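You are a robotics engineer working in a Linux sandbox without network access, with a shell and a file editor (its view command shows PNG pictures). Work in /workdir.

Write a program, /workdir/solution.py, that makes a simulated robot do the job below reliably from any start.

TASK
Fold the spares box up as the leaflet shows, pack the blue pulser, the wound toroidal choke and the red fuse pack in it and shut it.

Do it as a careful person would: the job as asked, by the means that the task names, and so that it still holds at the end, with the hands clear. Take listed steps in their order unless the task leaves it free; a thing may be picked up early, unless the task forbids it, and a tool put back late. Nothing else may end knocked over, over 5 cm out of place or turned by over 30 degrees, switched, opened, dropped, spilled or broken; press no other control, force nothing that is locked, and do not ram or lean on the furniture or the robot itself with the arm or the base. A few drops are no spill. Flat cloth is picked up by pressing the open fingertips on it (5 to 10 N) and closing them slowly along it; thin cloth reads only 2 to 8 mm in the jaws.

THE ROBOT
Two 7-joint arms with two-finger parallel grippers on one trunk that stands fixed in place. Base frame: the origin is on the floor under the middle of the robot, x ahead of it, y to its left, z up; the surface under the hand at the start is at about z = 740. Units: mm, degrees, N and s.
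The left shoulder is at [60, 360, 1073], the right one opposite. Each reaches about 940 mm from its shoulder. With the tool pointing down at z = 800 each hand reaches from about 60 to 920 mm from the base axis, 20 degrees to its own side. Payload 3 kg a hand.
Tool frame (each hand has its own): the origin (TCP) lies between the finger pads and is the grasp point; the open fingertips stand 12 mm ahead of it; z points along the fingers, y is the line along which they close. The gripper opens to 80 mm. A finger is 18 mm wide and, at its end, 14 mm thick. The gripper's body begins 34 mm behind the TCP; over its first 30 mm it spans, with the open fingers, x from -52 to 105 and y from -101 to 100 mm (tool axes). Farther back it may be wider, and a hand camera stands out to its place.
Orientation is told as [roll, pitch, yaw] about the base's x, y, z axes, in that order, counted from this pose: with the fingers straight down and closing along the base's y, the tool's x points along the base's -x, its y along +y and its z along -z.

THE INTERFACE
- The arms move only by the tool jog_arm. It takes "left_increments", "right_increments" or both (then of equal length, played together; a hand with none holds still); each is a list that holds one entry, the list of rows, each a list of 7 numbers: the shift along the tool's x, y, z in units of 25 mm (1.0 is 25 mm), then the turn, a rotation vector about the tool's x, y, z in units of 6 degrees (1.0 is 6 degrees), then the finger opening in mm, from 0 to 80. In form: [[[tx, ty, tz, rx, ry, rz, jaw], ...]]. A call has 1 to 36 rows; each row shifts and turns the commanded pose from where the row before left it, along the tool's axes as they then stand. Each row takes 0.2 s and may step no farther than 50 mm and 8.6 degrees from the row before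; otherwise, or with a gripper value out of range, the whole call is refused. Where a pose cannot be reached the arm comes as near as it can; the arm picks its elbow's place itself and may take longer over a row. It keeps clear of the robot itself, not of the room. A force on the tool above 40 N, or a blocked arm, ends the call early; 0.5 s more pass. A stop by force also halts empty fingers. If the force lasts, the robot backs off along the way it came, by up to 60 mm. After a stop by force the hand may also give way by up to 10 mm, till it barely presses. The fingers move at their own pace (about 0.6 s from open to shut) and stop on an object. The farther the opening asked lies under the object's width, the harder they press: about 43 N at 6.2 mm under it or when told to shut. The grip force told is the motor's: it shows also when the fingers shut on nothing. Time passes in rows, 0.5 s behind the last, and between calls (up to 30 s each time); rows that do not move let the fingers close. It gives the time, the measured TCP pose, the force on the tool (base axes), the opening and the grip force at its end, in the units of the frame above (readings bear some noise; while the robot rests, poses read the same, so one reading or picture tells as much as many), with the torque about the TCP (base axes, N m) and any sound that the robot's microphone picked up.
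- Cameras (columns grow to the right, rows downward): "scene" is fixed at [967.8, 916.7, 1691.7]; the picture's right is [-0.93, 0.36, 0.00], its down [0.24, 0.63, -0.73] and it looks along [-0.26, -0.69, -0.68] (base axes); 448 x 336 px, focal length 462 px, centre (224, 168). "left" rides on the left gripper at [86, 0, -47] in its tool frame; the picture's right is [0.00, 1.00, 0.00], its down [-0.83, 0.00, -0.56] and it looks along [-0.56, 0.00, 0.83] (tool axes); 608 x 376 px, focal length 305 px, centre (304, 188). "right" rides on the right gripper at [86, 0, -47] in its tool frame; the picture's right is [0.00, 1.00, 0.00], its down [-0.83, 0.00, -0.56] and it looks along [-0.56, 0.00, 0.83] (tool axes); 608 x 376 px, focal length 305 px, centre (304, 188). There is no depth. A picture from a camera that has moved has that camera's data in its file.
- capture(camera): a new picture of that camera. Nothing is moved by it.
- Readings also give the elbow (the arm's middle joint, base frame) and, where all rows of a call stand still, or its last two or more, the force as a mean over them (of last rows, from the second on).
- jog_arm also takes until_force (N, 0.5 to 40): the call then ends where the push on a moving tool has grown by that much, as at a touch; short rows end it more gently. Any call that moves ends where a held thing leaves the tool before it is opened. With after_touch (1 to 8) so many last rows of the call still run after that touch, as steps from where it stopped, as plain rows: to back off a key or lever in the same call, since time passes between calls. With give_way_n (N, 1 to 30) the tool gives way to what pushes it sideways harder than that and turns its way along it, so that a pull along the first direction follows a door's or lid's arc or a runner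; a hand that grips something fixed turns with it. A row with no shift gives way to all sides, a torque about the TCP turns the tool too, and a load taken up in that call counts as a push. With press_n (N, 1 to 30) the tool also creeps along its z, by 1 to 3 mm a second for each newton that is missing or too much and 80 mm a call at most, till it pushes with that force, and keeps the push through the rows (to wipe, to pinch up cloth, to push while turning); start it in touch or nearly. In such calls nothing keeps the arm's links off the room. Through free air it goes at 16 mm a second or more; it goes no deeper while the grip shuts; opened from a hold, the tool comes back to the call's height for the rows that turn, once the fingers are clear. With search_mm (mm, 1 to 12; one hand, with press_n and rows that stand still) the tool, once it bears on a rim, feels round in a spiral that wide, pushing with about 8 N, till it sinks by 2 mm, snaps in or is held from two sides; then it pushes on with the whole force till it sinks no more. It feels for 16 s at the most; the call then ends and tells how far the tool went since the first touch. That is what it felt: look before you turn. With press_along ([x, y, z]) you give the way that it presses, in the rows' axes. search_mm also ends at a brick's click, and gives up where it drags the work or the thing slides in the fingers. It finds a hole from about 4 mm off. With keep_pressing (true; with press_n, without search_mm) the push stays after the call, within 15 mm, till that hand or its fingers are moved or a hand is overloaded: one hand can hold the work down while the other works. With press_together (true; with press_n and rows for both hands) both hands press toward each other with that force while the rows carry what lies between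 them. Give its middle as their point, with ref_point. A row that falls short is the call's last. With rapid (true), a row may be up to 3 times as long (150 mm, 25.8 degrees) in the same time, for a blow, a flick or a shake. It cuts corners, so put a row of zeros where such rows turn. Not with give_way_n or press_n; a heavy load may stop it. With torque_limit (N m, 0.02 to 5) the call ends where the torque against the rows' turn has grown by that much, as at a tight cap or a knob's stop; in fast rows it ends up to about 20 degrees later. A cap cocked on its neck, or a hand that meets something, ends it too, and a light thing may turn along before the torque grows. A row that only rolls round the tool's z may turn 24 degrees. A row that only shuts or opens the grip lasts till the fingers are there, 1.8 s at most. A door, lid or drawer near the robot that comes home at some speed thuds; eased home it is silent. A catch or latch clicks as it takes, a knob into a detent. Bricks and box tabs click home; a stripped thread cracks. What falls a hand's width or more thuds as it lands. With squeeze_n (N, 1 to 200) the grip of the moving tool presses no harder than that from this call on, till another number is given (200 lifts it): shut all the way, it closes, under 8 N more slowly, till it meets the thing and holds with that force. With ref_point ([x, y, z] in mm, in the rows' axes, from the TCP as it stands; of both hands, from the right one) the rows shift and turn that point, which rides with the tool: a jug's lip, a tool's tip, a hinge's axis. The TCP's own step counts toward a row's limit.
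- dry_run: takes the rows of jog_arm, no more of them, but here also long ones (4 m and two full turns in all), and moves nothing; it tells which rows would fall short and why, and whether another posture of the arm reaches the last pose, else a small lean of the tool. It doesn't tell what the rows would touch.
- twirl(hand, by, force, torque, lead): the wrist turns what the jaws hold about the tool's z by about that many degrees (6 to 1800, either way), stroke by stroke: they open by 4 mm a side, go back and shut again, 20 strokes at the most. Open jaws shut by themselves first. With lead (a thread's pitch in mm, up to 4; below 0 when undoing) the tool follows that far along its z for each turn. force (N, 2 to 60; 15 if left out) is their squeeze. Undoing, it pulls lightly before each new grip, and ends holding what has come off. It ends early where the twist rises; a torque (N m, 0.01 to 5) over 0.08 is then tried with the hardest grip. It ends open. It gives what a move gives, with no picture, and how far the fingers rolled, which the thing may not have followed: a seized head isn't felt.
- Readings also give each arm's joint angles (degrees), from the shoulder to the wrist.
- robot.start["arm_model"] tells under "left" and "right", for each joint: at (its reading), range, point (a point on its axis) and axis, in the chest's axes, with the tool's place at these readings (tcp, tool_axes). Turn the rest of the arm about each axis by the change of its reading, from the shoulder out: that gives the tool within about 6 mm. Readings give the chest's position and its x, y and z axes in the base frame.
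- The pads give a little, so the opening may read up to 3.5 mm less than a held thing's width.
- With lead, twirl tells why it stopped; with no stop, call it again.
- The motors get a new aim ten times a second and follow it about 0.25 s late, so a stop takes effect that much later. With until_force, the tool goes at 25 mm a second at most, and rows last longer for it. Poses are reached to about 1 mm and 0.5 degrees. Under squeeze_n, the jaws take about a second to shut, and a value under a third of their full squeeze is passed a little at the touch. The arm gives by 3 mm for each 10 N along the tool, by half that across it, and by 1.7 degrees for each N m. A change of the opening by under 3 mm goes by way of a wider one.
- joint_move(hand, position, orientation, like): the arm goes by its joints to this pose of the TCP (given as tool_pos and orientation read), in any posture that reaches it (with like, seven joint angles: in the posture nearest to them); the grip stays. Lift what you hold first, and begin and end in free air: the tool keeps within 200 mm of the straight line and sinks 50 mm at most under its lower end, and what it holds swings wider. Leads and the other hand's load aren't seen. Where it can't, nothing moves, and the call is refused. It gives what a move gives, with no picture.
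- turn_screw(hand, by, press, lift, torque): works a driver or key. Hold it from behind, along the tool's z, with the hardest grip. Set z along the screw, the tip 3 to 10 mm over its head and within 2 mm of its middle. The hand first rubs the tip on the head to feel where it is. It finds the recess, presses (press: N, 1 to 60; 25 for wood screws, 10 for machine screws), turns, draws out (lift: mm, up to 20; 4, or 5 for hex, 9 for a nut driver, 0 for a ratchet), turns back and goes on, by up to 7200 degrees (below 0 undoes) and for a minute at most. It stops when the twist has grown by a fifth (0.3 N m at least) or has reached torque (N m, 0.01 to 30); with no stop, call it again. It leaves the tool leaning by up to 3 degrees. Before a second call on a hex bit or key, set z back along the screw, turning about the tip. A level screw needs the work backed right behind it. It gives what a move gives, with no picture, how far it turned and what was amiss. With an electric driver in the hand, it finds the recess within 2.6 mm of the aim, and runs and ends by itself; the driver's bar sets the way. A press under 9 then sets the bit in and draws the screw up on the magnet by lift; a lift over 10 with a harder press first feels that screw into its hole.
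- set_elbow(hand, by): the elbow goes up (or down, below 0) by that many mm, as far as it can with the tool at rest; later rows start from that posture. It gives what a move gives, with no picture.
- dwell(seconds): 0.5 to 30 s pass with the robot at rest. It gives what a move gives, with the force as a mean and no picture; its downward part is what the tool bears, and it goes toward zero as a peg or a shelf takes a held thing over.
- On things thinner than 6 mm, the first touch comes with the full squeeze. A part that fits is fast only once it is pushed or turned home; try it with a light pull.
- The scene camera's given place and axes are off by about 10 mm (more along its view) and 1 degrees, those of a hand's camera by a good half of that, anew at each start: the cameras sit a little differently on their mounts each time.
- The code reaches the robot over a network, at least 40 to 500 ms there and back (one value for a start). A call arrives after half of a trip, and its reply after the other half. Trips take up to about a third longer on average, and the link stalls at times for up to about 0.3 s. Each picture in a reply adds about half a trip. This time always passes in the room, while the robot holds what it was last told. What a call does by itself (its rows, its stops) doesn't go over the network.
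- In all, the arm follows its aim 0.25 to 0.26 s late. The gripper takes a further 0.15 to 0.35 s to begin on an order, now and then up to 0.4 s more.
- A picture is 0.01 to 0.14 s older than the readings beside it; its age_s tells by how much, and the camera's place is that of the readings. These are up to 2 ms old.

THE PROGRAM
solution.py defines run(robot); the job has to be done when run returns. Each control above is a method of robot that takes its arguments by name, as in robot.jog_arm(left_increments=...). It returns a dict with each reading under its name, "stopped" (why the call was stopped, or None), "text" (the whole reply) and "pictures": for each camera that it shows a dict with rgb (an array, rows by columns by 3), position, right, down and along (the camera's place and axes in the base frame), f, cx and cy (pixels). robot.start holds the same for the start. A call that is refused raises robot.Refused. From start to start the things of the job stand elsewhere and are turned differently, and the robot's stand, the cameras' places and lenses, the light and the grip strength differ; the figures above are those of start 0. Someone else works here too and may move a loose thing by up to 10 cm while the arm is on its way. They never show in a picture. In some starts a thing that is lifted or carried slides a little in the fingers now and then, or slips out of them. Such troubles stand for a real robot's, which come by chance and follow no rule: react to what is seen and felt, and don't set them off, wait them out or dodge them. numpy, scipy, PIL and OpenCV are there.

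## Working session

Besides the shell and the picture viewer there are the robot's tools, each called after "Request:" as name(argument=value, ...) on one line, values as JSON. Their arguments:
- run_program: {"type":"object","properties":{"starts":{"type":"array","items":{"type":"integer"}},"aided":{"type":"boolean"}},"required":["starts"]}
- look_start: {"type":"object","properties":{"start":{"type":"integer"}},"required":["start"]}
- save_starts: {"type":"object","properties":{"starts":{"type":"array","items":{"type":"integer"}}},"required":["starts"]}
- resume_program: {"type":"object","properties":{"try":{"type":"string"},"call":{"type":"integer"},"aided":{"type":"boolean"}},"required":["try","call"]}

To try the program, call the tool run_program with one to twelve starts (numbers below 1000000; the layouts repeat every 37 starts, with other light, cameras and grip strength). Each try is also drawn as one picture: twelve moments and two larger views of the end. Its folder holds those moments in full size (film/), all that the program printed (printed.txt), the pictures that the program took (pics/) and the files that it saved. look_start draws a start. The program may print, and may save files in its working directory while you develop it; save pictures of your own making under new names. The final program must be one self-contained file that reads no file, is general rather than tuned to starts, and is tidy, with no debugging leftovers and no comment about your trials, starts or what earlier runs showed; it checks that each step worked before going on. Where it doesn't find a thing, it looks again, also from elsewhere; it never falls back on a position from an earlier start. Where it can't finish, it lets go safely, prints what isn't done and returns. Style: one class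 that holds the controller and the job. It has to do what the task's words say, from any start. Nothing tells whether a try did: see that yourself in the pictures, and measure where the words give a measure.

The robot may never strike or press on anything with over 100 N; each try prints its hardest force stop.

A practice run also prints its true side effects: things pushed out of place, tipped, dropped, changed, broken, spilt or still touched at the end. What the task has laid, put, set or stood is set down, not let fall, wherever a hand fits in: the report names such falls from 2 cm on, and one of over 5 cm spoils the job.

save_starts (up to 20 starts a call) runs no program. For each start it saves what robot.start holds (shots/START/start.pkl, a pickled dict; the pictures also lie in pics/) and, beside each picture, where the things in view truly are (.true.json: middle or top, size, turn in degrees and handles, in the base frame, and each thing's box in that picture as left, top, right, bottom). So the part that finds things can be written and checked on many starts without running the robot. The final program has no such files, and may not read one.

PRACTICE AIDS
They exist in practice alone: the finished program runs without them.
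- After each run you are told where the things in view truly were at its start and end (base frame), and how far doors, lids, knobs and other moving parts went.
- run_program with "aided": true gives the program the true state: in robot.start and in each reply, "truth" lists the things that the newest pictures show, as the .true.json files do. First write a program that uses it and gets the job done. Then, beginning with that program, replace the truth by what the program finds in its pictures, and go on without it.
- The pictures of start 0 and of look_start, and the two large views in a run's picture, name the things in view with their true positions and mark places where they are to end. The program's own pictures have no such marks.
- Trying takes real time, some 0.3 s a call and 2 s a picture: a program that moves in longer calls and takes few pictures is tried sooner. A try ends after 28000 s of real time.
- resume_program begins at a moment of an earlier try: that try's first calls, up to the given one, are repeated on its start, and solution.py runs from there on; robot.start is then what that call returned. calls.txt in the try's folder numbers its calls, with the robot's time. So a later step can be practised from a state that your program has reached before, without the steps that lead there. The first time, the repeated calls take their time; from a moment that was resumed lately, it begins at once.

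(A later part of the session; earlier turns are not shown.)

```bash
cd /workdir; cat src/a_head.py src/b_motion.py
```

```text
"""Folds the spares box up, packs the three parts into it and shuts it.

The job is planned in the box frame: its origin lies on the table under the middle of the box's
floor, y points to the lid and z up. The "lid hand" works from the +y and -x sides and the "tray
hand" from the -y and +x sides; x is mirrored where that keeps the arms from crossing.

A hand's pose is [x, y, z, az, lx, ly, jaw]: the point between the fingertips, the azimuth of its
camera, the lean of its wrist toward x and y, and the opening. Units are mm, degrees and N.
"""
import re

import cv2
import numpy as np
from scipy.spatial.transform import Rotation

HANDS = ('left', 'right')
POSE = ('x', 'y', 'z', 'az', 'lx', 'ly', 'jaw')
TABLE = 740.0
SHOULDER = {'left': np.array([60., 360, 1073]), 'right': np.array([60., -360, 1073])}
MID_AZIMUTH = {'left': 97., 'right': 263.}  # the middle of each wrist's range
ARM_SPAN = 705.0  # shoulder to wrist, a little short of stretched
FINGER = 9.0  # half a finger's width

# The blank's creases, and the widths of the panels beyond them.
SIDE_X, SIDE_WIDTH = 81.5, 48.3
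WING_X, WING_WIDTH = 77.0, 39.5
FLAP_Y, FLAP_WIDTH = 275.2, 39.8
EAR_Y, WALL_Y, TOP_Y, INNER_Y = 75.7, 79.1, 127.2, 133.8
CARD = 3.0

# Size of each part, and its place in the box with the camera's azimuth there.
PARTS = {'blue pulser': (46, 55, 21), 'wound toroidal choke': (42, 42, 20), 'red fuse pack': (52, 30, 20)}
PLACES = {'blue pulser': (-34, -14), 'wound toroidal choke': (34, -14), 'red fuse pack': (0, 41)}


def vec(*values):
    return np.array(values, float)


def unit(v):
    return v / np.linalg.norm(v)


def cos(degrees):
    return np.cos(np.radians(degrees))


def sin(degrees):
    return np.sin(np.radians(degrees))


def heading(degrees):
    return vec(cos(degrees), sin(degrees))


def azimuth(v):
    return np.degrees(np.arctan2(v[1], v[0]))


def wrap(angle, middle=0.0):
    return (angle - middle + 180) % 360 - 180 + middle


def rotation(rotvec):
    return cv2.Rodrigues(np.radians(np.asarray(rotvec, float)))[0]


def to(x=None, y=None, z=None, **more):
    """A waypoint in the box frame; what it leaves out stays as it is. n is its least number of rows."""
    return {key: value for key, value in dict(x=x, y=y, z=z, **more).items() if value is not None}


class BoxPacker:
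    def __init__(self, robot):
        self.robot = robot
        self.reading = robot.start
        self.aim = {hand: self.measured(hand) for hand in HANDS}
        self.origin, self.yaw, self.mirror = vec(0, 0, TABLE), 0.0, 1
        self.lid_hand, self.tray_hand = HANDS
        self.first_origin = self.origin
        self.angle = {}
        self.free_z = 130.0

    # ------------------------------------------------------------------ frames

    @property
    def box_axes(self):
        return rotation((0, 0, self.yaw)) * (self.mirror, 1, 1)

    @staticmethod
    def tool_axes(pose):
        return rotation((-pose[5], pose[4], 0)) @ rotation((0, 0, pose[3])) * (1, -1, -1)

    def other(self, hand):
        return HANDS[1 - HANDS.index(hand)]

    def measured(self, hand):
        axes = Rotation.from_euler('xyz', self.reading[hand + '_orientation'], degrees=True).as_matrix()
        axes = axes * (-1, 1, -1)
        up = -axes[:, 2]
        lean = heading(azimuth(up)) * np.degrees(np.arctan2(np.hypot(*up[:2]), up[2]))
        camera = azimuth(rotation((lean[1], -lean[0], 0)) @ axes[:, 0])
        return vec(*(self.reading[hand + '_tool_pos'] - 12 * up), wrap(camera, MID_AZIMUTH[hand]), *lean,
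                   np.clip(self.reading[hand + '_width'], 0, 80))

    def in_box(self, pose):
        axes = self.box_axes.T
        return vec(*axes @ (pose[:3] - self.origin), azimuth(axes[:2, :2] @ heading(pose[3])),
                   *axes[:2, :2] @ pose[4:6], pose[6])

    def in_base(self, hand, pose):
        axes = self.box_axes
        camera = wrap(azimuth(axes[:2, :2] @ heading(pose[3])), MID_AZIMUTH[hand])
        return vec(*(axes @ pose[:3] + self.origin), camera, *axes[:2, :2] @ pose[4:6], pose[6])

    def resolve(self, hand, waypoint, before=None):
        """The pose in the base frame that a waypoint stands for."""
        local = self.in_box(self.aim[hand] if before is None else before)
        return self.in_base(hand, vec(*(waypoint.get(key, value) for key, value in zip(POSE, local))))

    def place(self, hand):
        return self.in_box(self.measured(hand))

    def force(self, hand):
        return self.box_axes.T @ self.reading[hand + '_force']

    def stretch(self, hand, pose):
        """How far the wrist is from the shoulder in this pose."""
        up = -self.tool_axes(pose)[:, 2]
        gap = SHOULDER[hand] - pose[:3] - 222 * up
        return np.hypot(gap @ up, np.linalg.norm(np.cross(gap, up)) - 88)

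    # ------------------------------------------------------------------ motion

    def interpolate(self, hand, waypoints):
        pose, poses = self.aim[hand], []
        for waypoint in waypoints:
            goal = self.resolve(hand, waypoint, pose)
            step = goal - pose
            rows = np.ceil(max(np.linalg.norm(step[:3]) / 40, np.linalg.norm(step[3:6]) / 7.5, waypoint.get('n', 1)))
            poses += [vec(*(pose + step * i / rows)[:6], goal[6]) for i in range(1, int(rows) + 1)]
            pose = goal
        return poses

    def increments(self, pose, poses):
        rows = []
        for goal in poses:
            old, new = self.tool_axes(pose), self.tool_axes(goal)
            shift = goal[:3] - pose[:3] - 12 * (new[:, 2] - old[:, 2])
            turn = Rotation.from_matrix(old.T @ new).as_rotvec(degrees=True)
            rows.append(vec(*old.T @ shift / 25, *turn / 6, goal[6]).tolist())
            pose = goal
        return [rows]

    def jog(self, tracks, **options):
        rows = {hand + '_increments': self.increments(self.aim[hand], poses) for hand, poses in tracks.items()}
        self.reading = self.robot.jog_arm(**rows, **options)
        self.aim.update({hand: poses[-1].copy() for hand, poses in tracks.items()})
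        text = self.reading['text']
        for hand in HANDS:
            if self.reading['stopped'] or f'{hand} hand out of reach' in text:
                self.aim[hand][:6] = self.measured(hand)[:6]
        return text

    def move(self, paths, resumes=2, **options):
        """Leads the hands through their waypoints together, going on after a passing jolt. Returns what was told."""
        tracks = {hand: self.interpolate(hand, waypoints) for hand, waypoints in paths.items()}
        told = ''
        while any(tracks.values()):
            rows = max(map(len, tracks.values()))
            tracks = {hand: poses + poses[-1:] * (rows - len(poses)) for hand, poses in tracks.items()}
            before = {hand: self.aim[hand].copy() for hand in HANDS}
            text = self.jog({hand: poses[:36] for hand, poses in tracks.items()}, **options)
            told += text
            if any(float(short) > 4 for short in re.findall(r'short by ([\d.]+) mm', text)):
                raise InterruptedError('a hand could not reach its place')
            if not self.reading['stopped']:
                tracks = {hand: poses[36:] for hand, poses in tracks.items()}
                continue
            if resumes == 0:
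                raise InterruptedError('a hand was stopped')
            resumes -= 1
            row = re.search(r'row (\d+)', self.reading['stopped'])
            done = max(0, (int(row.group(1)) if row else min(rows, 36)) - 2)
            for hand in HANDS:
                rest = ([before[hand]] + tracks[hand])[done:] if hand in tracks else [before[hand]]
                tracks[hand] = [self.aim[hand] + (rest[0] - self.aim[hand]) * i / 4 for i in (1, 2, 3)] + rest
        return told

    def go(self, hand, *waypoints, **options):
        return self.move({hand: waypoints}, **options)

    def upward(self, hand):
        return to(z=max(self.free_z, self.aim[hand][2] - TABLE), n=3)

    def rise(self):
        self.move({hand: [self.upward(hand)] for hand in HANDS})

    def station(self, places):
        """Brings both hands above new places. Where one has to turn, they first make room for each other."""
        places = {hand: dict(place, z=self.free_z) for hand, place in places.items()}
        goals = {hand: self.resolve(hand, places[hand]) for hand in HANDS}
        paths = {hand: [self.upward(hand)] for hand in HANDS}
        if max(abs(goals[hand][3] - self.aim[hand][3]) for hand in HANDS) > 20:
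            steps = [goals[hand] - self.aim[hand] for hand in HANDS]
            rows = int(max(max(abs(step[3]) / 7, np.linalg.norm(step[:3]) / 35) for step in steps)) + 1
            for poses, n in ((self.aim, 4), (goals, rows)):
                local = {hand: self.in_box(poses[hand]) for hand in HANDS}
                apart = unit(vec(-1, 1))
                lack = max(0, 250 - (local[self.lid_hand] - local[self.tray_hand])[:2] @ apart)
                for hand, share in ((self.lid_hand, .5), (self.tray_hand, -.5)):
                    x, y = local[hand][:2] + apart * lack * share
                    paths[hand].append(to(x, y, max(self.free_z, local[hand][2]), az=local[hand][3], lx=0, ly=0, n=n))
        self.move({hand: paths[hand] + [dict(places[hand], n=4)] for hand in HANDS})
        for hand in HANDS:
            self.aim[hand][:6] += .4 * (self.measured(hand) - self.aim[hand])[:6]
        return places

    def hold_and_reach(self, worker, start, hold):
        """The worker goes down to its start while the other hand pins the card to the table."""
        holder = self.other(worker)
        self.station({worker: start, holder: hold})
        rows = int(self.free_z / 35) + 1
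        self.move({worker: [dict(start, z=start['z'] + 9, n=rows), to(z=start['z'] + 3, n=3), to(z=start['z'], n=4)],
                   holder: [dict(hold, z=12, n=rows), to(z=5, n=3), to(z=-2, n=4)]})

    def skim_table(self, hand):
        """Brings the fingertips level with the table top, so that they meet the edge of the card."""
        for _ in range(4):
            z, push = self.place(hand)[2], self.force(hand)[2]
            if -.3 < z < 1.2 and push < 7:
                return
            self.aim[hand][2] += -min(1.5, push / 8) if push >= 7 else z - .7
            self.go(hand, to(z=.5, n=max(1, int(abs(z) * 1.5))))

    def bear_on(self, hand, waypoint_at, away, depth):
        """Pushes deeper until the card pushes back along `away`; returns the depth that it took."""
        for _ in range(4):
            self.go(hand, dict(waypoint_at(depth), n=4), to(n=2))
            lack = 7 - self.force(hand) @ away
            if lack < 2:
                break
            depth += min(2.0, lack / 2.5)
        return depth
```

```bash
cd /workdir; cat src/d_job.py src/e_run.py; cat dev/aid.py; cat dev/mk; cat dev/L
```

```text
    # ------------------------------------------------------------------ folding

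    def step(self, what, done, action, panels=(), tries=3):
        """Repeats an action until the pictures show that it has worked."""
        for _ in range(tries):
            if done():
                return
            try:
                action()
            except InterruptedError as trouble:
                print(f'{what}: {trouble}')
            self.rise()
            self.survey(panels)
        if not done():
            raise RuntimeError(what)

    def stagger(self):
        """Sideways room between the hands that keeps the far arm off the near one when they work along y."""
        in_line = abs(self.box_axes[:2, 1] @ unit(self.origin[:2]))
        return np.interp(in_line, (.87, 1), (15, 45))

    def crease(self, panel):
        """Hand, point on the crease, outward azimuth and width of a panel that is folded up from the table."""
        if panel == 'flap':
            return self.lid_hand, vec(-self.stagger() / 2, FLAP_Y), 90, FLAP_WIDTH
        side = -1 if 'left' in panel else 1
        x, y, width = (SIDE_X, 0, SIDE_WIDTH) if 'side' in panel else (WING_X, 225, WING_WIDTH)
        return self.lid_hand if side < 0 else self.tray_hand, vec(side * x, y), 90 - 90 * side, width

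    def lift_edge(self, hand, across, outward, width, angle):
        """Catches a flat panel's edge by friction and bends it up, so that a gap stays under it."""
        for _ in range(3):
            self.skim_table(hand)
            depth = self.bear_on(hand, lambda d: across(FINGER + width - d, .5), vec(*outward, 0), 4.5)
            arc = np.r_[3, np.linspace(10, angle, 5)]
            self.go(hand, *(across(FINGER + width * cos(a) - depth, .5 + width * sin(a)) for a in arc))
            caught = self.force(hand) @ vec(*outward, 1) > 3
            self.go(hand, across(width + 15, 4 + width * sin(angle), n=3), to(z=7, n=2), to(z=2.5, n=2))
            if caught:
                return

    def fold_panel(self, panel, bend_to, hold_at, hold_lean):
        """Folds a side, wing or flap by bend_to degrees, from which it springs back by about two fifths."""
        hand, hinge, az, width = self.crease(panel)
        outward = heading(az)

        def across(distance, z, lean=0, **more):
            return to(*(hinge + outward * distance), z, lx=lean * outward[0], ly=lean * outward[1], **more)

        def under_edge(angle):
            return across(FINGER + (width - 4) * cos(angle), max(2.5, (width - 4) * sin(angle) - 6.5))

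        def on_face(angle, lean=20, **more):
            radius, off = .66 * width, CARD / 2 + FINGER * abs(sin(angle + lean))
            return across(radius * cos(angle) + off * sin(angle), radius * sin(angle) - off * cos(angle), lean, **more)

        hold = across(-hold_at, 0, -hold_lean, az=az + 180, jaw=60)
        if panel == 'flap':
            hold.update(x=-hinge[0], jaw=40)
        now = self.angle[panel]
        first = float(np.clip(now - 15, 12, 60))
        self.hold_and_reach(hand, across(width + 15, .5 if now < 10 else under_edge(first)['z'], az=az, jaw=20), hold)
        if now < 10:
            self.lift_edge(hand, across, outward, width, 38)
        path = [dict(under_edge(first), n=3)] + [under_edge(a) for a in np.linspace(first, 76, 8)[1:]]
        if bend_to > 90:
            sweep = np.linspace(95, bend_to, 2 + int(bend_to - 95) // 15)
            path += [on_face(a, n=2) for a in sweep] + [to(n=14)]
            path += [on_face(a) for a in sweep[::-2]] + [across(22, .8 * width, 15, n=2)]
        self.go(hand, *path, across(width + 15, width, n=3))

    def fold_sides(self):
        left, right = 'left side', 'right side'
        self.step('raising the first side', lambda: self.angle[left] > 22,
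                  lambda: self.fold_panel(left, 76, 106, 10), [left])
        self.step('folding the second side', lambda: self.angle[right] > 72,
                  lambda: self.fold_panel(right, 156, 110, 12), [right])
        self.step('folding the first side', lambda: self.angle[left] > 72,
                  lambda: self.fold_panel(left, 156, 128, 0), [left])

    def fold_ear(self, side, end, bend_to):
        """Swings an ear inward with the pad of the outer finger; low at first, lest the side lean in."""
        hand, jaw = self.lid_hand if end > 0 else self.tray_hand, 32

        def at(angle, z):
            off = CARD / 2 + 7 * abs(cos(angle)) + FINGER * abs(sin(angle))
            return to(side * (SIDE_X - 40 * sin(angle) + off * cos(angle) - 7 - jaw / 2),
                      end * (EAR_Y + 40 * cos(angle) + off * sin(angle)), z)

        hold = to(end * min(self.stagger(), 35), -end * 115, az=-end * 90, lx=0, ly=-end * 18, jaw=70)
        self.hold_and_reach(hand, dict(at(-32, 11), az=end * 90, lx=0, ly=end * 12, jaw=jaw), hold)
        self.go(hand, *(at(a, 11) for a in (-15, 0, 15, 30, 45)), at(60, 14), at(75, 18), at(90, 20),
                *(at(a, 20) for a in np.linspace(102, bend_to, 5)), to(n=18),
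                *(at(a, 24) for a in np.linspace(bend_to - 15, 45, 5)))

    def fold_ears(self):
        for end, name, bend_to, least in ((-1, 'front', 132, 55), (1, 'back', 154, 65)):
            for side, ear in ((-1, f'left {name} ear'), (1, f'right {name} ear')):
                self.step(f'folding a {name} ear', lambda: self.angle[ear] > least,
                          lambda: self.fold_ear(side, end, bend_to), [ear])

    def back_hold(self):
        return to(-self.stagger(), 114, az=90, lx=0, ly=20, jaw=50)

    def curl_front(self):
        """Stands the inner wall up from the table, as a handle for the front wall."""
        hand, width = self.tray_hand, 52.5

        def across(distance, z, **more):
            return to(0, -TOP_Y - distance, z, **more)

        def under_edge(angle):
            return across(FINGER + (width - 4) * cos(angle), max(2.5, (width - 4) * sin(angle) - 7.5))

        now = self.front_slope()
        first = float(np.clip(now - 20, 12, 55))
        start = across(width + 15, .5 if now < 12 else under_edge(first)['z'], az=-90, lx=0, ly=0, jaw=12)
        self.hold_and_reach(hand, start, self.back_hold())
        if now < 12:
            self.lift_edge(hand, across, vec(0, -1), width, 52)
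        self.go(hand, dict(under_edge(first), n=3), *(under_edge(a) for a in np.linspace(first, 75, 7)[1:]),
                across(3, 36, n=2), across(-12, 30, n=2), across(-19, 21, n=2), to(n=10),
                across(-7, 40, n=2), across(25, 60, n=2))

    def front_slope(self):
        return self.angle['front wall'] + self.angle['wall top'] + self.angle['inner wall']

    def raise_front(self):
        hand = self.tray_hand

        def at(angle):
            return to(0, -WALL_Y - 50 * cos(angle) + 20 * sin(angle / 9), 22 + 49 * sin(angle), ly=angle / 9)

        self.hold_and_reach(hand, to(0, -135, 22, az=0, lx=0, ly=0, jaw=60), self.back_hold())
        self.go(hand, to(y=-130, jaw=0, n=6), *(at(a) for a in np.linspace(10, 88, 9)), to(n=10),
                to(y=-105, jaw=70, ly=0, n=4), to(y=-115, z=110, n=2))

    def roll_front(self):
        """Rolls the inner wall over the ears and down, and presses its tabs into the slots."""
        hand, holder = self.tray_hand, self.lid_hand

        def leading(y, z, n=2):
            return to(0, y - 29 * cos(20), z - 29 * sin(20), ly=-20, jaw=30, n=n)

        def trailing(y, z, lean, jaw, n=3):
            return to(0, y + jaw / 2 * cos(lean), z - jaw / 2 * sin(lean), ly=lean, jaw=jaw, n=n)

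        self.hold_and_reach(hand, dict(leading(-150, 61), az=0, lx=0), self.back_hold())
        self.go(hand, leading(-111, 62, 3), leading(-90, 69), leading(-62, 69, 3))
        self.go(hand, leading(-54, 60), leading(-53, 56))
        self.go(hand, leading(-46, 52), trailing(-82, 30, -12, 30))
        self.go(hand, trailing(-82, 20, 0, 30), trailing(-82, 10, 0, 30))
        self.go(holder, to(z=30, n=3))
        told = self.go(hand, trailing(-81, 10, 0, 20), trailing(-81, 10, 0, 10), to(jaw=0, n=4))
        told += self.go(hand, to(n=4), squeeze_n=10)
        for z in (6, 3, 0):
            told += self.go(hand, to(z=z, n=3))
        self.go(hand, to(z=7, jaw=40, n=5), squeeze_n=200)

    def fold_front(self):
        panels = ['front wall', 'wall top', 'inner wall']
        self.step('lifting the inner wall', lambda: self.front_slope() > 55, self.curl_front, panels)
        self.step('raising the front wall', lambda: self.angle['front wall'] > 28, self.raise_front, panels)
        self.step('locking the inner wall', lambda: self.front_slope() > 255, self.roll_front, panels)

    def slide_needed(self, lid_points, tray_points):
        """The shortest slide along y from the blank's first place at which the hands reach these points."""
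        axes = self.box_axes
        back = axes[:, 1] @ (self.first_origin - self.origin)

        def excess(slide):
            return max(self.stretch(hand, self.in_base(hand, vec(x, y + slide, 0, 0, 0, 0, 0))) - ARM_SPAN
                       for hand, points in ((self.lid_hand, lid_points), (self.tray_hand, tray_points))
                       for x, y in points)

        return min(back + np.arange(-220, 130, 5.), key=lambda slide: (max(0, excess(slide)), abs(slide - back)))

    def park_place(self, hand):
        """Over the box's edge on the hand's own side, out of the other's way."""
        side = 1 if hand == 'left' else -1
        local = self.in_box(vec(380, 300 * side, TABLE + 230, 90 * side, 0, 0, 60))
        return dict(zip(POSE, local))

    def slide(self, distance, at_y):
        """Draws the box along its own length, with fingertips pressed on the lid."""
        if abs(distance) < 8:
            return
        hand = self.lid_hand
        press = to(0, at_y, az=90, lx=0, ly=0, jaw=80)
        self.station({hand: press, self.tray_hand: self.park_place(self.tray_hand)})
        self.go(hand, dict(press, z=12), to(z=5, n=3), to(z=-.5, n=3), to(y=at_y + distance, n=int(abs(distance) / 12) + 2),
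                to(z=12, n=3))
        self.origin = self.origin + self.box_axes[:, 1] * distance
        self.rise()
        self.survey()

    def tray_point(self, y, z, tilt):
        """Where a point of the tray is, in y and z, when the tray is tipped about the back wall's crease."""
        y, z = y - WALL_Y, z - CARD / 2
        return WALL_Y + y * cos(tilt) + z * sin(tilt), CARD / 2 - y * sin(tilt) + z * cos(tilt)

    def fold_back_wall(self):
        """Folds the back wall by tipping the tray onto it. The lid stays flat, with the tray held up by the crease."""
        hand, x = self.tray_hand, self.stagger() / 2

        def at(tilt, depth):
            off = CARD / 2 + FINGER * abs(cos(tilt + 12))
            return to(x, *self.tray_point(depth - WALL_Y - off, 28 - FINGER * sin(tilt + 12), tilt))

        self.hold_and_reach(hand, dict(at(0, -12), az=-90, lx=0, ly=-12, jaw=60), to(-x, 235, az=90, lx=0, ly=15, jaw=70))
        depth = self.bear_on(hand, lambda d: at(0, d), vec(0, -1, 0), 2.5)
        self.free_z = 195.0
        self.tipped = True
        self.go(hand, *(at(a, depth) for a in range(3, 31, 4)))
        self.go(hand, *(at(a, depth) for a in range(32, 61, 4)))
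        self.go(hand, *(at(a, depth) for a in range(63, 92, 4)), to(n=20))
        self.go(hand, *(at(a, depth - 1) for a in range(86, 49, -6)), dict(at(47, -25), n=3))

    def lower_tray(self, slide):
        hand, tilt = self.tray_hand, self.angle['back wall']

        def at(angle, z, shift=0, **more):
            y, z = self.tray_point(-EAR_Y, z, angle)
            return to(0, y + shift, z, ly=angle, **more)

        self.station({hand: at(tilt, 90, az=0, lx=0, jaw=70), self.lid_hand: self.park_place(self.lid_hand)})
        self.go(hand, at(tilt, 90), at(tilt, 30, n=4), to(jaw=0, n=6))
        self.go(hand, at(tilt, 30, slide, n=int(abs(slide) / 20) + 1))
        self.go(hand, *(at(a, 30, slide) for a in np.linspace(tilt, 0, 10)))
        self.go(hand, to(jaw=45, n=5), to(z=80, n=3))
        self.origin = self.origin + self.box_axes[:, 1] * slide
        self.tipped = False
        self.rise()
        self.survey(['back wall'])

    def fold_lid(self):
        self.slide(max(-100, self.slide_needed([(-25, 300)], [(25, 80)])), 170)
        self.step('folding the back wall', lambda: self.angle['back wall'] > 33, self.fold_back_wall, ['back wall'])
        self.slide(self.slide_needed([(-132, 225), (-25, 330)], [(132, 225)]), 200)
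        self.fold_wings()

    def fold_wings(self):
        for wing in ('left wing', 'right wing'):
            self.step('folding a wing', lambda: self.angle[wing] > 87, lambda: self.fold_panel(wing, 178, 110, 18), [wing])
        self.step('folding the flap', lambda: self.angle['flap'] > 48, lambda: self.fold_panel('flap', 112, 108, 8), ['flap'])
        self.lower_tray(max(0, self.box_axes[:, 1] @ (self.first_origin - self.origin) - 100))

    def fold_tray(self):
        self.slide(self.slide_needed([(-145, 0), (110, 130)], [(145, 0), (-110, -130), (0, -195)]), 170)
        self.fold_sides()
        self.fold_ears()
        self.fold_front()

    # ------------------------------------------------------------------ shutting

    def shut_lid(self):
        """One hand swings the lid over; the other keeps the box from sliding and then tucks the flap in."""
        pusher, tucker, x, lean = self.lid_hand, self.tray_hand, self.stagger() / 2, 22
        length, top = FLAP_Y - WALL_Y, TOP_Y - WALL_Y + CARD / 2

        def behind(slope):
            corner = vec(WALL_Y, CARD / 2) + length * heading(slope)
            along = heading(max(slope, 90 - lean))
            return to(-x, *(corner - 20 * along + (FINGER + CARD / 2) * heading(-lean)))

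        def on_lid(slope, **more):
            radius, off = np.interp(slope, (90, 135), (128, 102)), CARD / 2 + FINGER * abs(sin(slope + lean))
            return to(-x, *(vec(WALL_Y, top) + radius * heading(slope) + off * heading(slope - 90)), **more)

        def tuck(y, z, n=3):
            return to(x, y - FINGER * cos(25), z - FINGER * sin(25), n=n)

        first = min(self.angle['back wall'] + self.angle['lid'], 70) - 14
        places = self.station({pusher: dict(behind(first), az=90, lx=0, ly=lean, jaw=40),
                               tucker: dict(tuck(-100, 30), az=-90, lx=0, ly=-25, jaw=50)})
        self.move({pusher: [places[pusher], behind(first)], tucker: [places[tucker], tuck(-100, 30), tuck(-82, 30)]})
        self.go(pusher, *(behind(a) for a in np.linspace(first, 90, 12)))
        self.go(pusher, *(on_lid(a) for a in range(95, 131, 5)))
        self.go(tucker, tuck(-135, 30), dict(tuck(-135, 76), jaw=30))
        self.go(pusher, *(on_lid(a) for a in np.linspace(135, 158, 6)))
        self.go(tucker, tuck(-100, 76), tuck(-85, 69), tuck(-72, 66))
        self.go(tucker, tuck(-64, 66))
        self.move({pusher: [on_lid(163, n=3), on_lid(170, n=4)], tucker: [to(n=3), tuck(-68, 64, 4)]})
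        self.go(tucker, tuck(-130, 66, 4))
        self.go(pusher, on_lid(176, n=3), on_lid(181, n=4), to(n=10))
        self.go(pusher, to(z=75, n=3))


def run(robot):
    BoxPacker(robot).run()

LOG = []
def print(*a):
    LOG.append(' '.join(map(str, a))); open('log.txt', 'w').write('\n'.join(LOG) + '\n')
import pickle, sys, traceback
np.set_printoptions(precision=1, suppress=True, linewidth=200)
SHORT = {'left side': 'LS', 'right side': 'RS', 'left front ear': 'LF', 'right front ear': 'RF', 'left back ear': 'LB', 'right back ear': 'RB', 'front wall': 'FW', 'wall top': 'WT', 'inner wall': 'IW', 'back wall': 'BW', 'lid': 'LID', 'left wing': 'LW', 'right wing': 'RW', 'flap': 'FL'}
class Spy:
    def __init__(s, robot): s.r = robot; s.start = robot.start; s.Refused = robot.Refused; s.n = 0; s.T = {}; s.note(robot.start); s.pics = []
    def note(s, res):
        s.T.update({t['name'].replace('spares box ', '').replace('lid ', ''): t for t in res.get('truth', [])})
    def __getattr__(s, k):
        def f(**kw):
            res = getattr(s.r, k)(**kw); s.n += 1; s.note(res)
            if k == 'capture': s.pics.append((s.n, kw['camera']))
            return res
        return f
class Logged(BoxPacker):
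    def __init__(s, robot):
        super().__init__(Spy(robot)); s.seen = {}; s.tipped = False; s.records = []
    def true_angles(s):
        sw = lambda k: k if s.mirror > 0 else k.replace('left', '#').replace('right', 'left').replace('#', 'right')
        return {k: s.robot.T[sw(k)]['now'] for k in SHORT if sw(k) in s.robot.T}
    def true_pose(s):
        T = s.robot.T; b = T.get('spares box')
        if not b: return None
        C = vec(*b['centre'][:2], TABLE); y = rotation((0, 0, b['yaw']))[:, 1]
        return C - y * WALL_Y * (1 - cos(b['tilt'])), b['yaw'], b['tilt']
    def state(s):
        now = {}; p = s.true_pose()
        if p: now['box'] = f"{(s.box_axes.T @ (p[0] - s.origin))[:2].round().astype(int)}{wrap(p[1] - s.yaw):.0f}t{p[2]:.0f}"
        now.update({SHORT[k]: f"{v:.0f}".replace('-0', '0') for k, v in s.true_angles().items()})
        ch = {k: v for k, v in now.items() if (v != s.seen.get(k) if k == 'box' else abs(float(v) - float(s.seen.get(k, 0))) > 1)}
        s.seen.update(ch); return ' '.join(f'{k}={v}' for k, v in ch.items())
    def jog(s, tracks, **o):
        text = super().jog(tracks, **o); L = s.reading
        st = [f.name for f in traceback.extract_stack() if f.name not in ('jog', 'move', 'go', '<lambda>', '<genexpr>')]
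        extra = [l[:32] if 'passed its limit' in l else l[:200] for l in text.split('\n') if not l.startswith(('time_s', 'left_', 'right_', 'chest', 'left joints', 'right joints', 'stops so'))]
        t = f"#{s.robot.n} {st[-1]} t{L['time_s']:.0f}"
        for h in tracks: t += f" {'A' if h == s.lid_hand else 'B'}{s.place(h)[:3]} F{s.force(h).round().astype(int)} w{L[h + '_width']:.0f}"
        print(t, '|', s.state(), *('// ' + e for e in extra)); s.dump(); return text
    def dump(s):
        keep = {k: v for k, v in s.__dict__.items() if k not in ('robot', 'reading', 'records', 'seen', 'views')}
        s.records.append(pickle.dumps(dict(n=s.robot.n, state=keep, T=s.robot.T, pics=list(s.robot.pics), true=s.true_angles(), meas={h: s.measured(h) for h in HANDS})))
        pickle.dump(s.records, open('records.pkl', 'wb'))
class Aided(Logged):
    def survey(s, panels=()):
        for h in HANDS: s.robot.capture(camera=h)
        s.origin, s.yaw, _ = s.true_pose(); s.angle.update(s.true_angles()); s.dump()
    def find_box(s):
        s.angle = dict.fromkeys(SHORT, 0.); s.origin, s.yaw, _ = s.true_pose(); s.first_origin = s.origin
        n = vec(-s.origin[1], s.origin[0], 0); ax = s.box_axes
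        if ax[:, 1] @ n < 0: s.lid_hand, s.tray_hand = 'right', 'left'
        s.mirror = -1 if (ax[:, 0] @ n > 0) == (s.lid_hand == 'left') else 1
        print('yaw', s.yaw, s.origin, s.lid_hand, s.mirror)
#!/bin/bash
# mk 'python statements' [class] [run call]
cd /workdir; cat src/[a-d]_*.py dev/aid.py > solution.py
python3 - "$@" >> solution.py <<'P'
import sys,glob,pickle
a=sys.argv[1:]; cls=a[1] if len(a)>1 else 'Aided'
print(f"def run(robot):\n    s = {cls}(robot)")
if len(a)>2:
    f=glob.glob(f'/workdir/runs/{a[2]}*/**/records.pkl',recursive=True)[0]
    R=[pickle.loads(r) for r in pickle.load(open(f,'rb'))]; r=[r for r in R if r['n']<=int(a[3])][-1]
    print(f"    r = pickle.loads({pickle.dumps(r)!r}); s.__dict__.update(r['state']); s.robot.T = {{**r['T'], **s.robot.T}}; s.robot.n = {a[3]}")
print("    try:\n        "+a[0]+"\n    except Exception: print(traceback.format_exc()[-600:])")
P
#!/bin/bash
d=$(ls -d /workdir/runs/$1* | tail -1); cat $(find $d -name log.txt) | sed 's/  */ /g; s/\[ /[/g; s/ \]/]/g' | grep -v -E '^#[0-9]+ (station|rise) .*\| *(box=\S+ \S+)? *$'
```

```bash
cd /workdir; dev/L 046 | tail -45; cat dev/tools.py; cat dev/sheet.py; ls runs/046_start6 runs/046_start6/pics | head -60
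```

```text
#85 roll_front t210 B[-1. -76.1 10.] F[0 1 3] w19 | box=[0 -5]0t0 WT=80 IW=87
#86 roll_front t212 B[-0.8 -76.9 9.3] F[1 1 3] w19 | box=[1 -6]0t0
#87 roll_front t213 B[-0.9 -76.9 9.3] F[0 -5 11] w19 | LS=88 RS=88
#88 roll_front t215 B[-0.9 -76.7 7.8] F[0 -3 16] w19 | 
#89 roll_front t216 B[-0.7 -76.6 6.] F[1 -6 20] w20 | box=[0 -5]0t0
#90 roll_front t218 B[-0.7 -77.9 6.] F[-1 1 3] w40 | box=[1 -6]0t0
#91 rise t219 A[-21.5 115.3 129.4] F[0 0 0] w50 B[0.2 -77.5 129.4] F[0 -1 0] w41 | box=[2 -18]0t4 FW=86 WT=75 IW=61 BW=-2
#94 station t222 A[-18.9 117.4 128.9] F[0 -2 -1] w50 B[0.7 -144.3 130.6] F[1 -3 0] w29 | box=[3 -84]0t15 FW=88 WT=78 IW=75 // stopped in row 7 (right hand): the held thing left the tool; the commanded pose is now the measured one
#95 station t224 A[-18.7 115.9 130.1] F[0 0 -1] w50 B[0.6 -175. 129.5] F[0 1 0] w31 | box=[0 -64]0t0 LF=83 RF=83 FW=49 WT=64 IW=49 BW=0 // heard: thud
#96 hold_and_reach t228 B[-1.6 -176.3 51.3] F[0 0 0] w31 A[-18.1 115.8 5.9] F[-6 -4 16] w50 | box=[1 -63]0t0
#97 roll_front t230 B[-1.4 -102.7 61.3] F[-1 -1 1] w31 | box=[1 -58]0t0 LF=88 RF=88 FW=67 WT=68 IW=46 // stopped in row 8 (right hand): t
#98 roll_front t232 B[0.5 -89.6 59.4] F[1 -1 1] w30 A[-17.8 119.3 5.9] F[-1 4 15] w50 | box=[2 -57]0t0 LS=90 RS=90 FW=69 IW=49
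#99 roll_front t233 B[0.4 -79.8 47.7] F[-2 -1 5] w30 | FW=81 WT=60 IW=67
#100 roll_front t235 B[0.1 -66.8 33.3] F[-1 0 0] w30 | WT=67 IW=59
#101 roll_front t237 B[0.2 -66.6 12.9] F[1 0 5] w30 | LS=86 RS=86 LF=83 RF=83 FW=49 WT=64 IW=50
#102 roll_front t238 A[-18.6 114.5 28.7] F[0 -1 0] w49 | box=[2 -59]0t0
#103 roll_front t242 B[0.4 -75.2 12.4] F[-1 1 4] w0 | box=[1 -65]0t0
#104 roll_front t243 B[0.4 -75.2 12.4] F[-2 1 4] w0 | 
#105 roll_front t244 B[0.2 -75.1 10.7] F[0 2 9] w0 | IW=52
#106 roll_front t246 B[0.2 -74.2 8.] F[1 3 8] w0 | box=[1 -66]0t0 LS=89 RS=89 LF=86 RF=86 IW=55
#107 roll_front t247 B[-0.2 -73.7 5.6] F[1 3 12] w0 | LF=88 RF=88 IW=58
#108 roll_front t249 B[0.4 -76. 7.5] F[-1 0 1] w40 | box=[1 -68]0t0
#109 rise t250 A[-19.4 114.1 129.1] F[0 0 0] w49 B[1.3 -76.6 130.7] F[1 1 0] w40 | LS=85 RS=85 LF=83 RF=83 IW=50
#113 hold_and_reach t258 B[-0.6 -176.7 50.9] F[1 0 -1] w30 A[-14.8 115.5 5.9] F[-7 -2 19] w50 | 
#114 roll_front t261 B[0.5 -89.1 59.2] F[-1 0 0] w30 | box=[1 1]0t0
#115 roll_front t262 B[0.2 -82.3 51.5] F[1 -9 17] w31 | LS=88 LF=87 RF=87 WT=90 IW=24
#116 roll_front t265 B[1.5 -82.1 49.6] F[1 -3 6] w34 | box=[1 4]0t0 RS=89 FW=44 IW=28 // stopped in row 4 (right hand): t
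#117 roll_front t266 B[1. -79.8 49.1] F[0 -1 1] w32 A[-13.4 118.7 6.2] F[2 0 4] w49 | box=[1 7]0t0 FW=42 WT=86 IW=33 // stopped in row 6 (right hand): t
#118 roll_front t268 B[1.4 -80.9 47.] F[0 -2 1] w38 A[-13.5 118.9 6.2] F[0 0 2] w50 | box=[1 10]0t0 RS=84 LF=78 RF=78 FW=36 IW=28 // stopped in row 4 (right hand): t
locking the inner wall: a hand was stopped
#119 rise t269 A[-13.9 120.4 130.6] F[0 0 0] w50 B[1.8 -80. 130.6] F[0 0 0] w30 | box=[0 9]0t0 LS=83 FW=38 WT=66
Traceback (most recent call last):
 File "solution.py", line 591, in run
 s.find_box(); s.fold_tray(); s.fold_lid()
 ~~~~~~~~~~~^^
 File "solution.py", line 497, in fold_tray
 self.fold_front()
 ~~~~~~~~~~~~~~~^^
 File "solution.py", line 409, in fold_front
 self.step('locking the inner wall', lambda: self.front_slope() > 255, self.roll_front, panels)
 ~~~~~~~~~^^^^^^^^^^^^^^^^^^^^^^^^^^^^^^^^^^^^^^^^^^^^^^^^^^^^^^^^^^^^^^^^^^^^^^^^^^^^^^^^^^^^^
 File "solution.py", line 260, in step
 raise RuntimeError(what)
RuntimeError: locking the inner wall

import numpy as np, cv2, json, os, pickle
from PIL import Image
def load(path):
    d=json.load(open(path.replace('.png','.json'))); d['rgb']=np.array(Image.open(path).convert('RGB')); return d
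def proj(pic,P):
    d=np.asarray(P,float)-np.array(pic['position'])
    z=d@np.array(pic['along'])
    return np.stack([pic['cx']+pic['f']*(d@np.array(pic['right']))/z, pic['cy']+pic['f']*(d@np.array(pic['down']))/z],-1)
def truths(s):
    T={}
    for c in ['scene','left','right']:
        for t in json.load(open(f'/workdir/shots/{s}/pics/000_{c}.true.json'))['things']: T[t['name'].replace('spares box ','')]=t
    return T
STARTS=[s for s in range(200) if os.path.exists(f'/workdir/shots/{s}/start.pkl')]
import sys,glob,os
from PIL import Image, ImageDraw
run=sorted(glob.glob('/workdir/runs/'+(sys.argv[1] if sys.argv[1]!='last' else '')+'*'))[-1]
fs=[f for f in sorted(glob.glob(run+'/pics/*.png')) if not os.path.basename(f).startswith('000')]
sel=sys.argv[2] if len(sys.argv)>2 else ':'
cols=int(sys.argv[3]) if len(sys.argv)>3 else 3
sc=float(sys.argv[4]) if len(sys.argv)>4 else 1
print(run,len(fs))
idx=list(range(len(fs)))
idx=[idx[int(i)] for i in sel.split(',')] if ':' not in sel else eval(f'idx[{sel}]')
w,h=int(608*sc),int(376*sc)
W=Image.new('RGB',(w*min(cols,len(idx)),h*((len(idx)+cols-1)//cols)))
for i,k in enumerate(idx):
    f=fs[k]; im=Image.open(f).convert('RGB')
    if 'scene' in f and len(sys.argv)>5:
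        x,y,ww=map(int,sys.argv[5].split(',')); im=im.crop((x,y,x+ww,y+ww*376//608))
    im=im.resize((int(im.width*h/im.height),h),Image.LANCZOS)
    ImageDraw.Draw(im).text((3,3),f'{k} '+os.path.basename(f),fill=(255,0,255))
    W.paste(im,(w*(i%cols),h*(i//cols)))
W.save('/workdir/pics/a.png')
runs/046_start6:
calls.txt
film
film.png
log.txt
pics
printed.txt
records.pkl
solution.py

runs/046_start6/pics:
000_left.json
000_left.png
000_right.json
000_right.png
000_scene.json
000_scene.png
025_left.json
025_left.png
027_right.json
027_right.png
040_left.json
040_left.png
041_right.json
041_right.png
049_left.json
049_left.png
051_right.json
051_right.png
058_left.json
058_left.png
059_right.json
059_right.png
066_left.json
066_left.png
067_right.json
067_right.png
074_left.json
074_left.png
075_right.json
075_right.png
082_left.json
082_left.png
083_right.json
083_right.png
093_left.json
093_left.png
094_right.json
094_right.png
101_left.json
101_left.png
102_right.json
102_right.png
120_left.json
120_left.png
121_right.json
121_right.png
141_left.json
141_left.png
142_right.json
```

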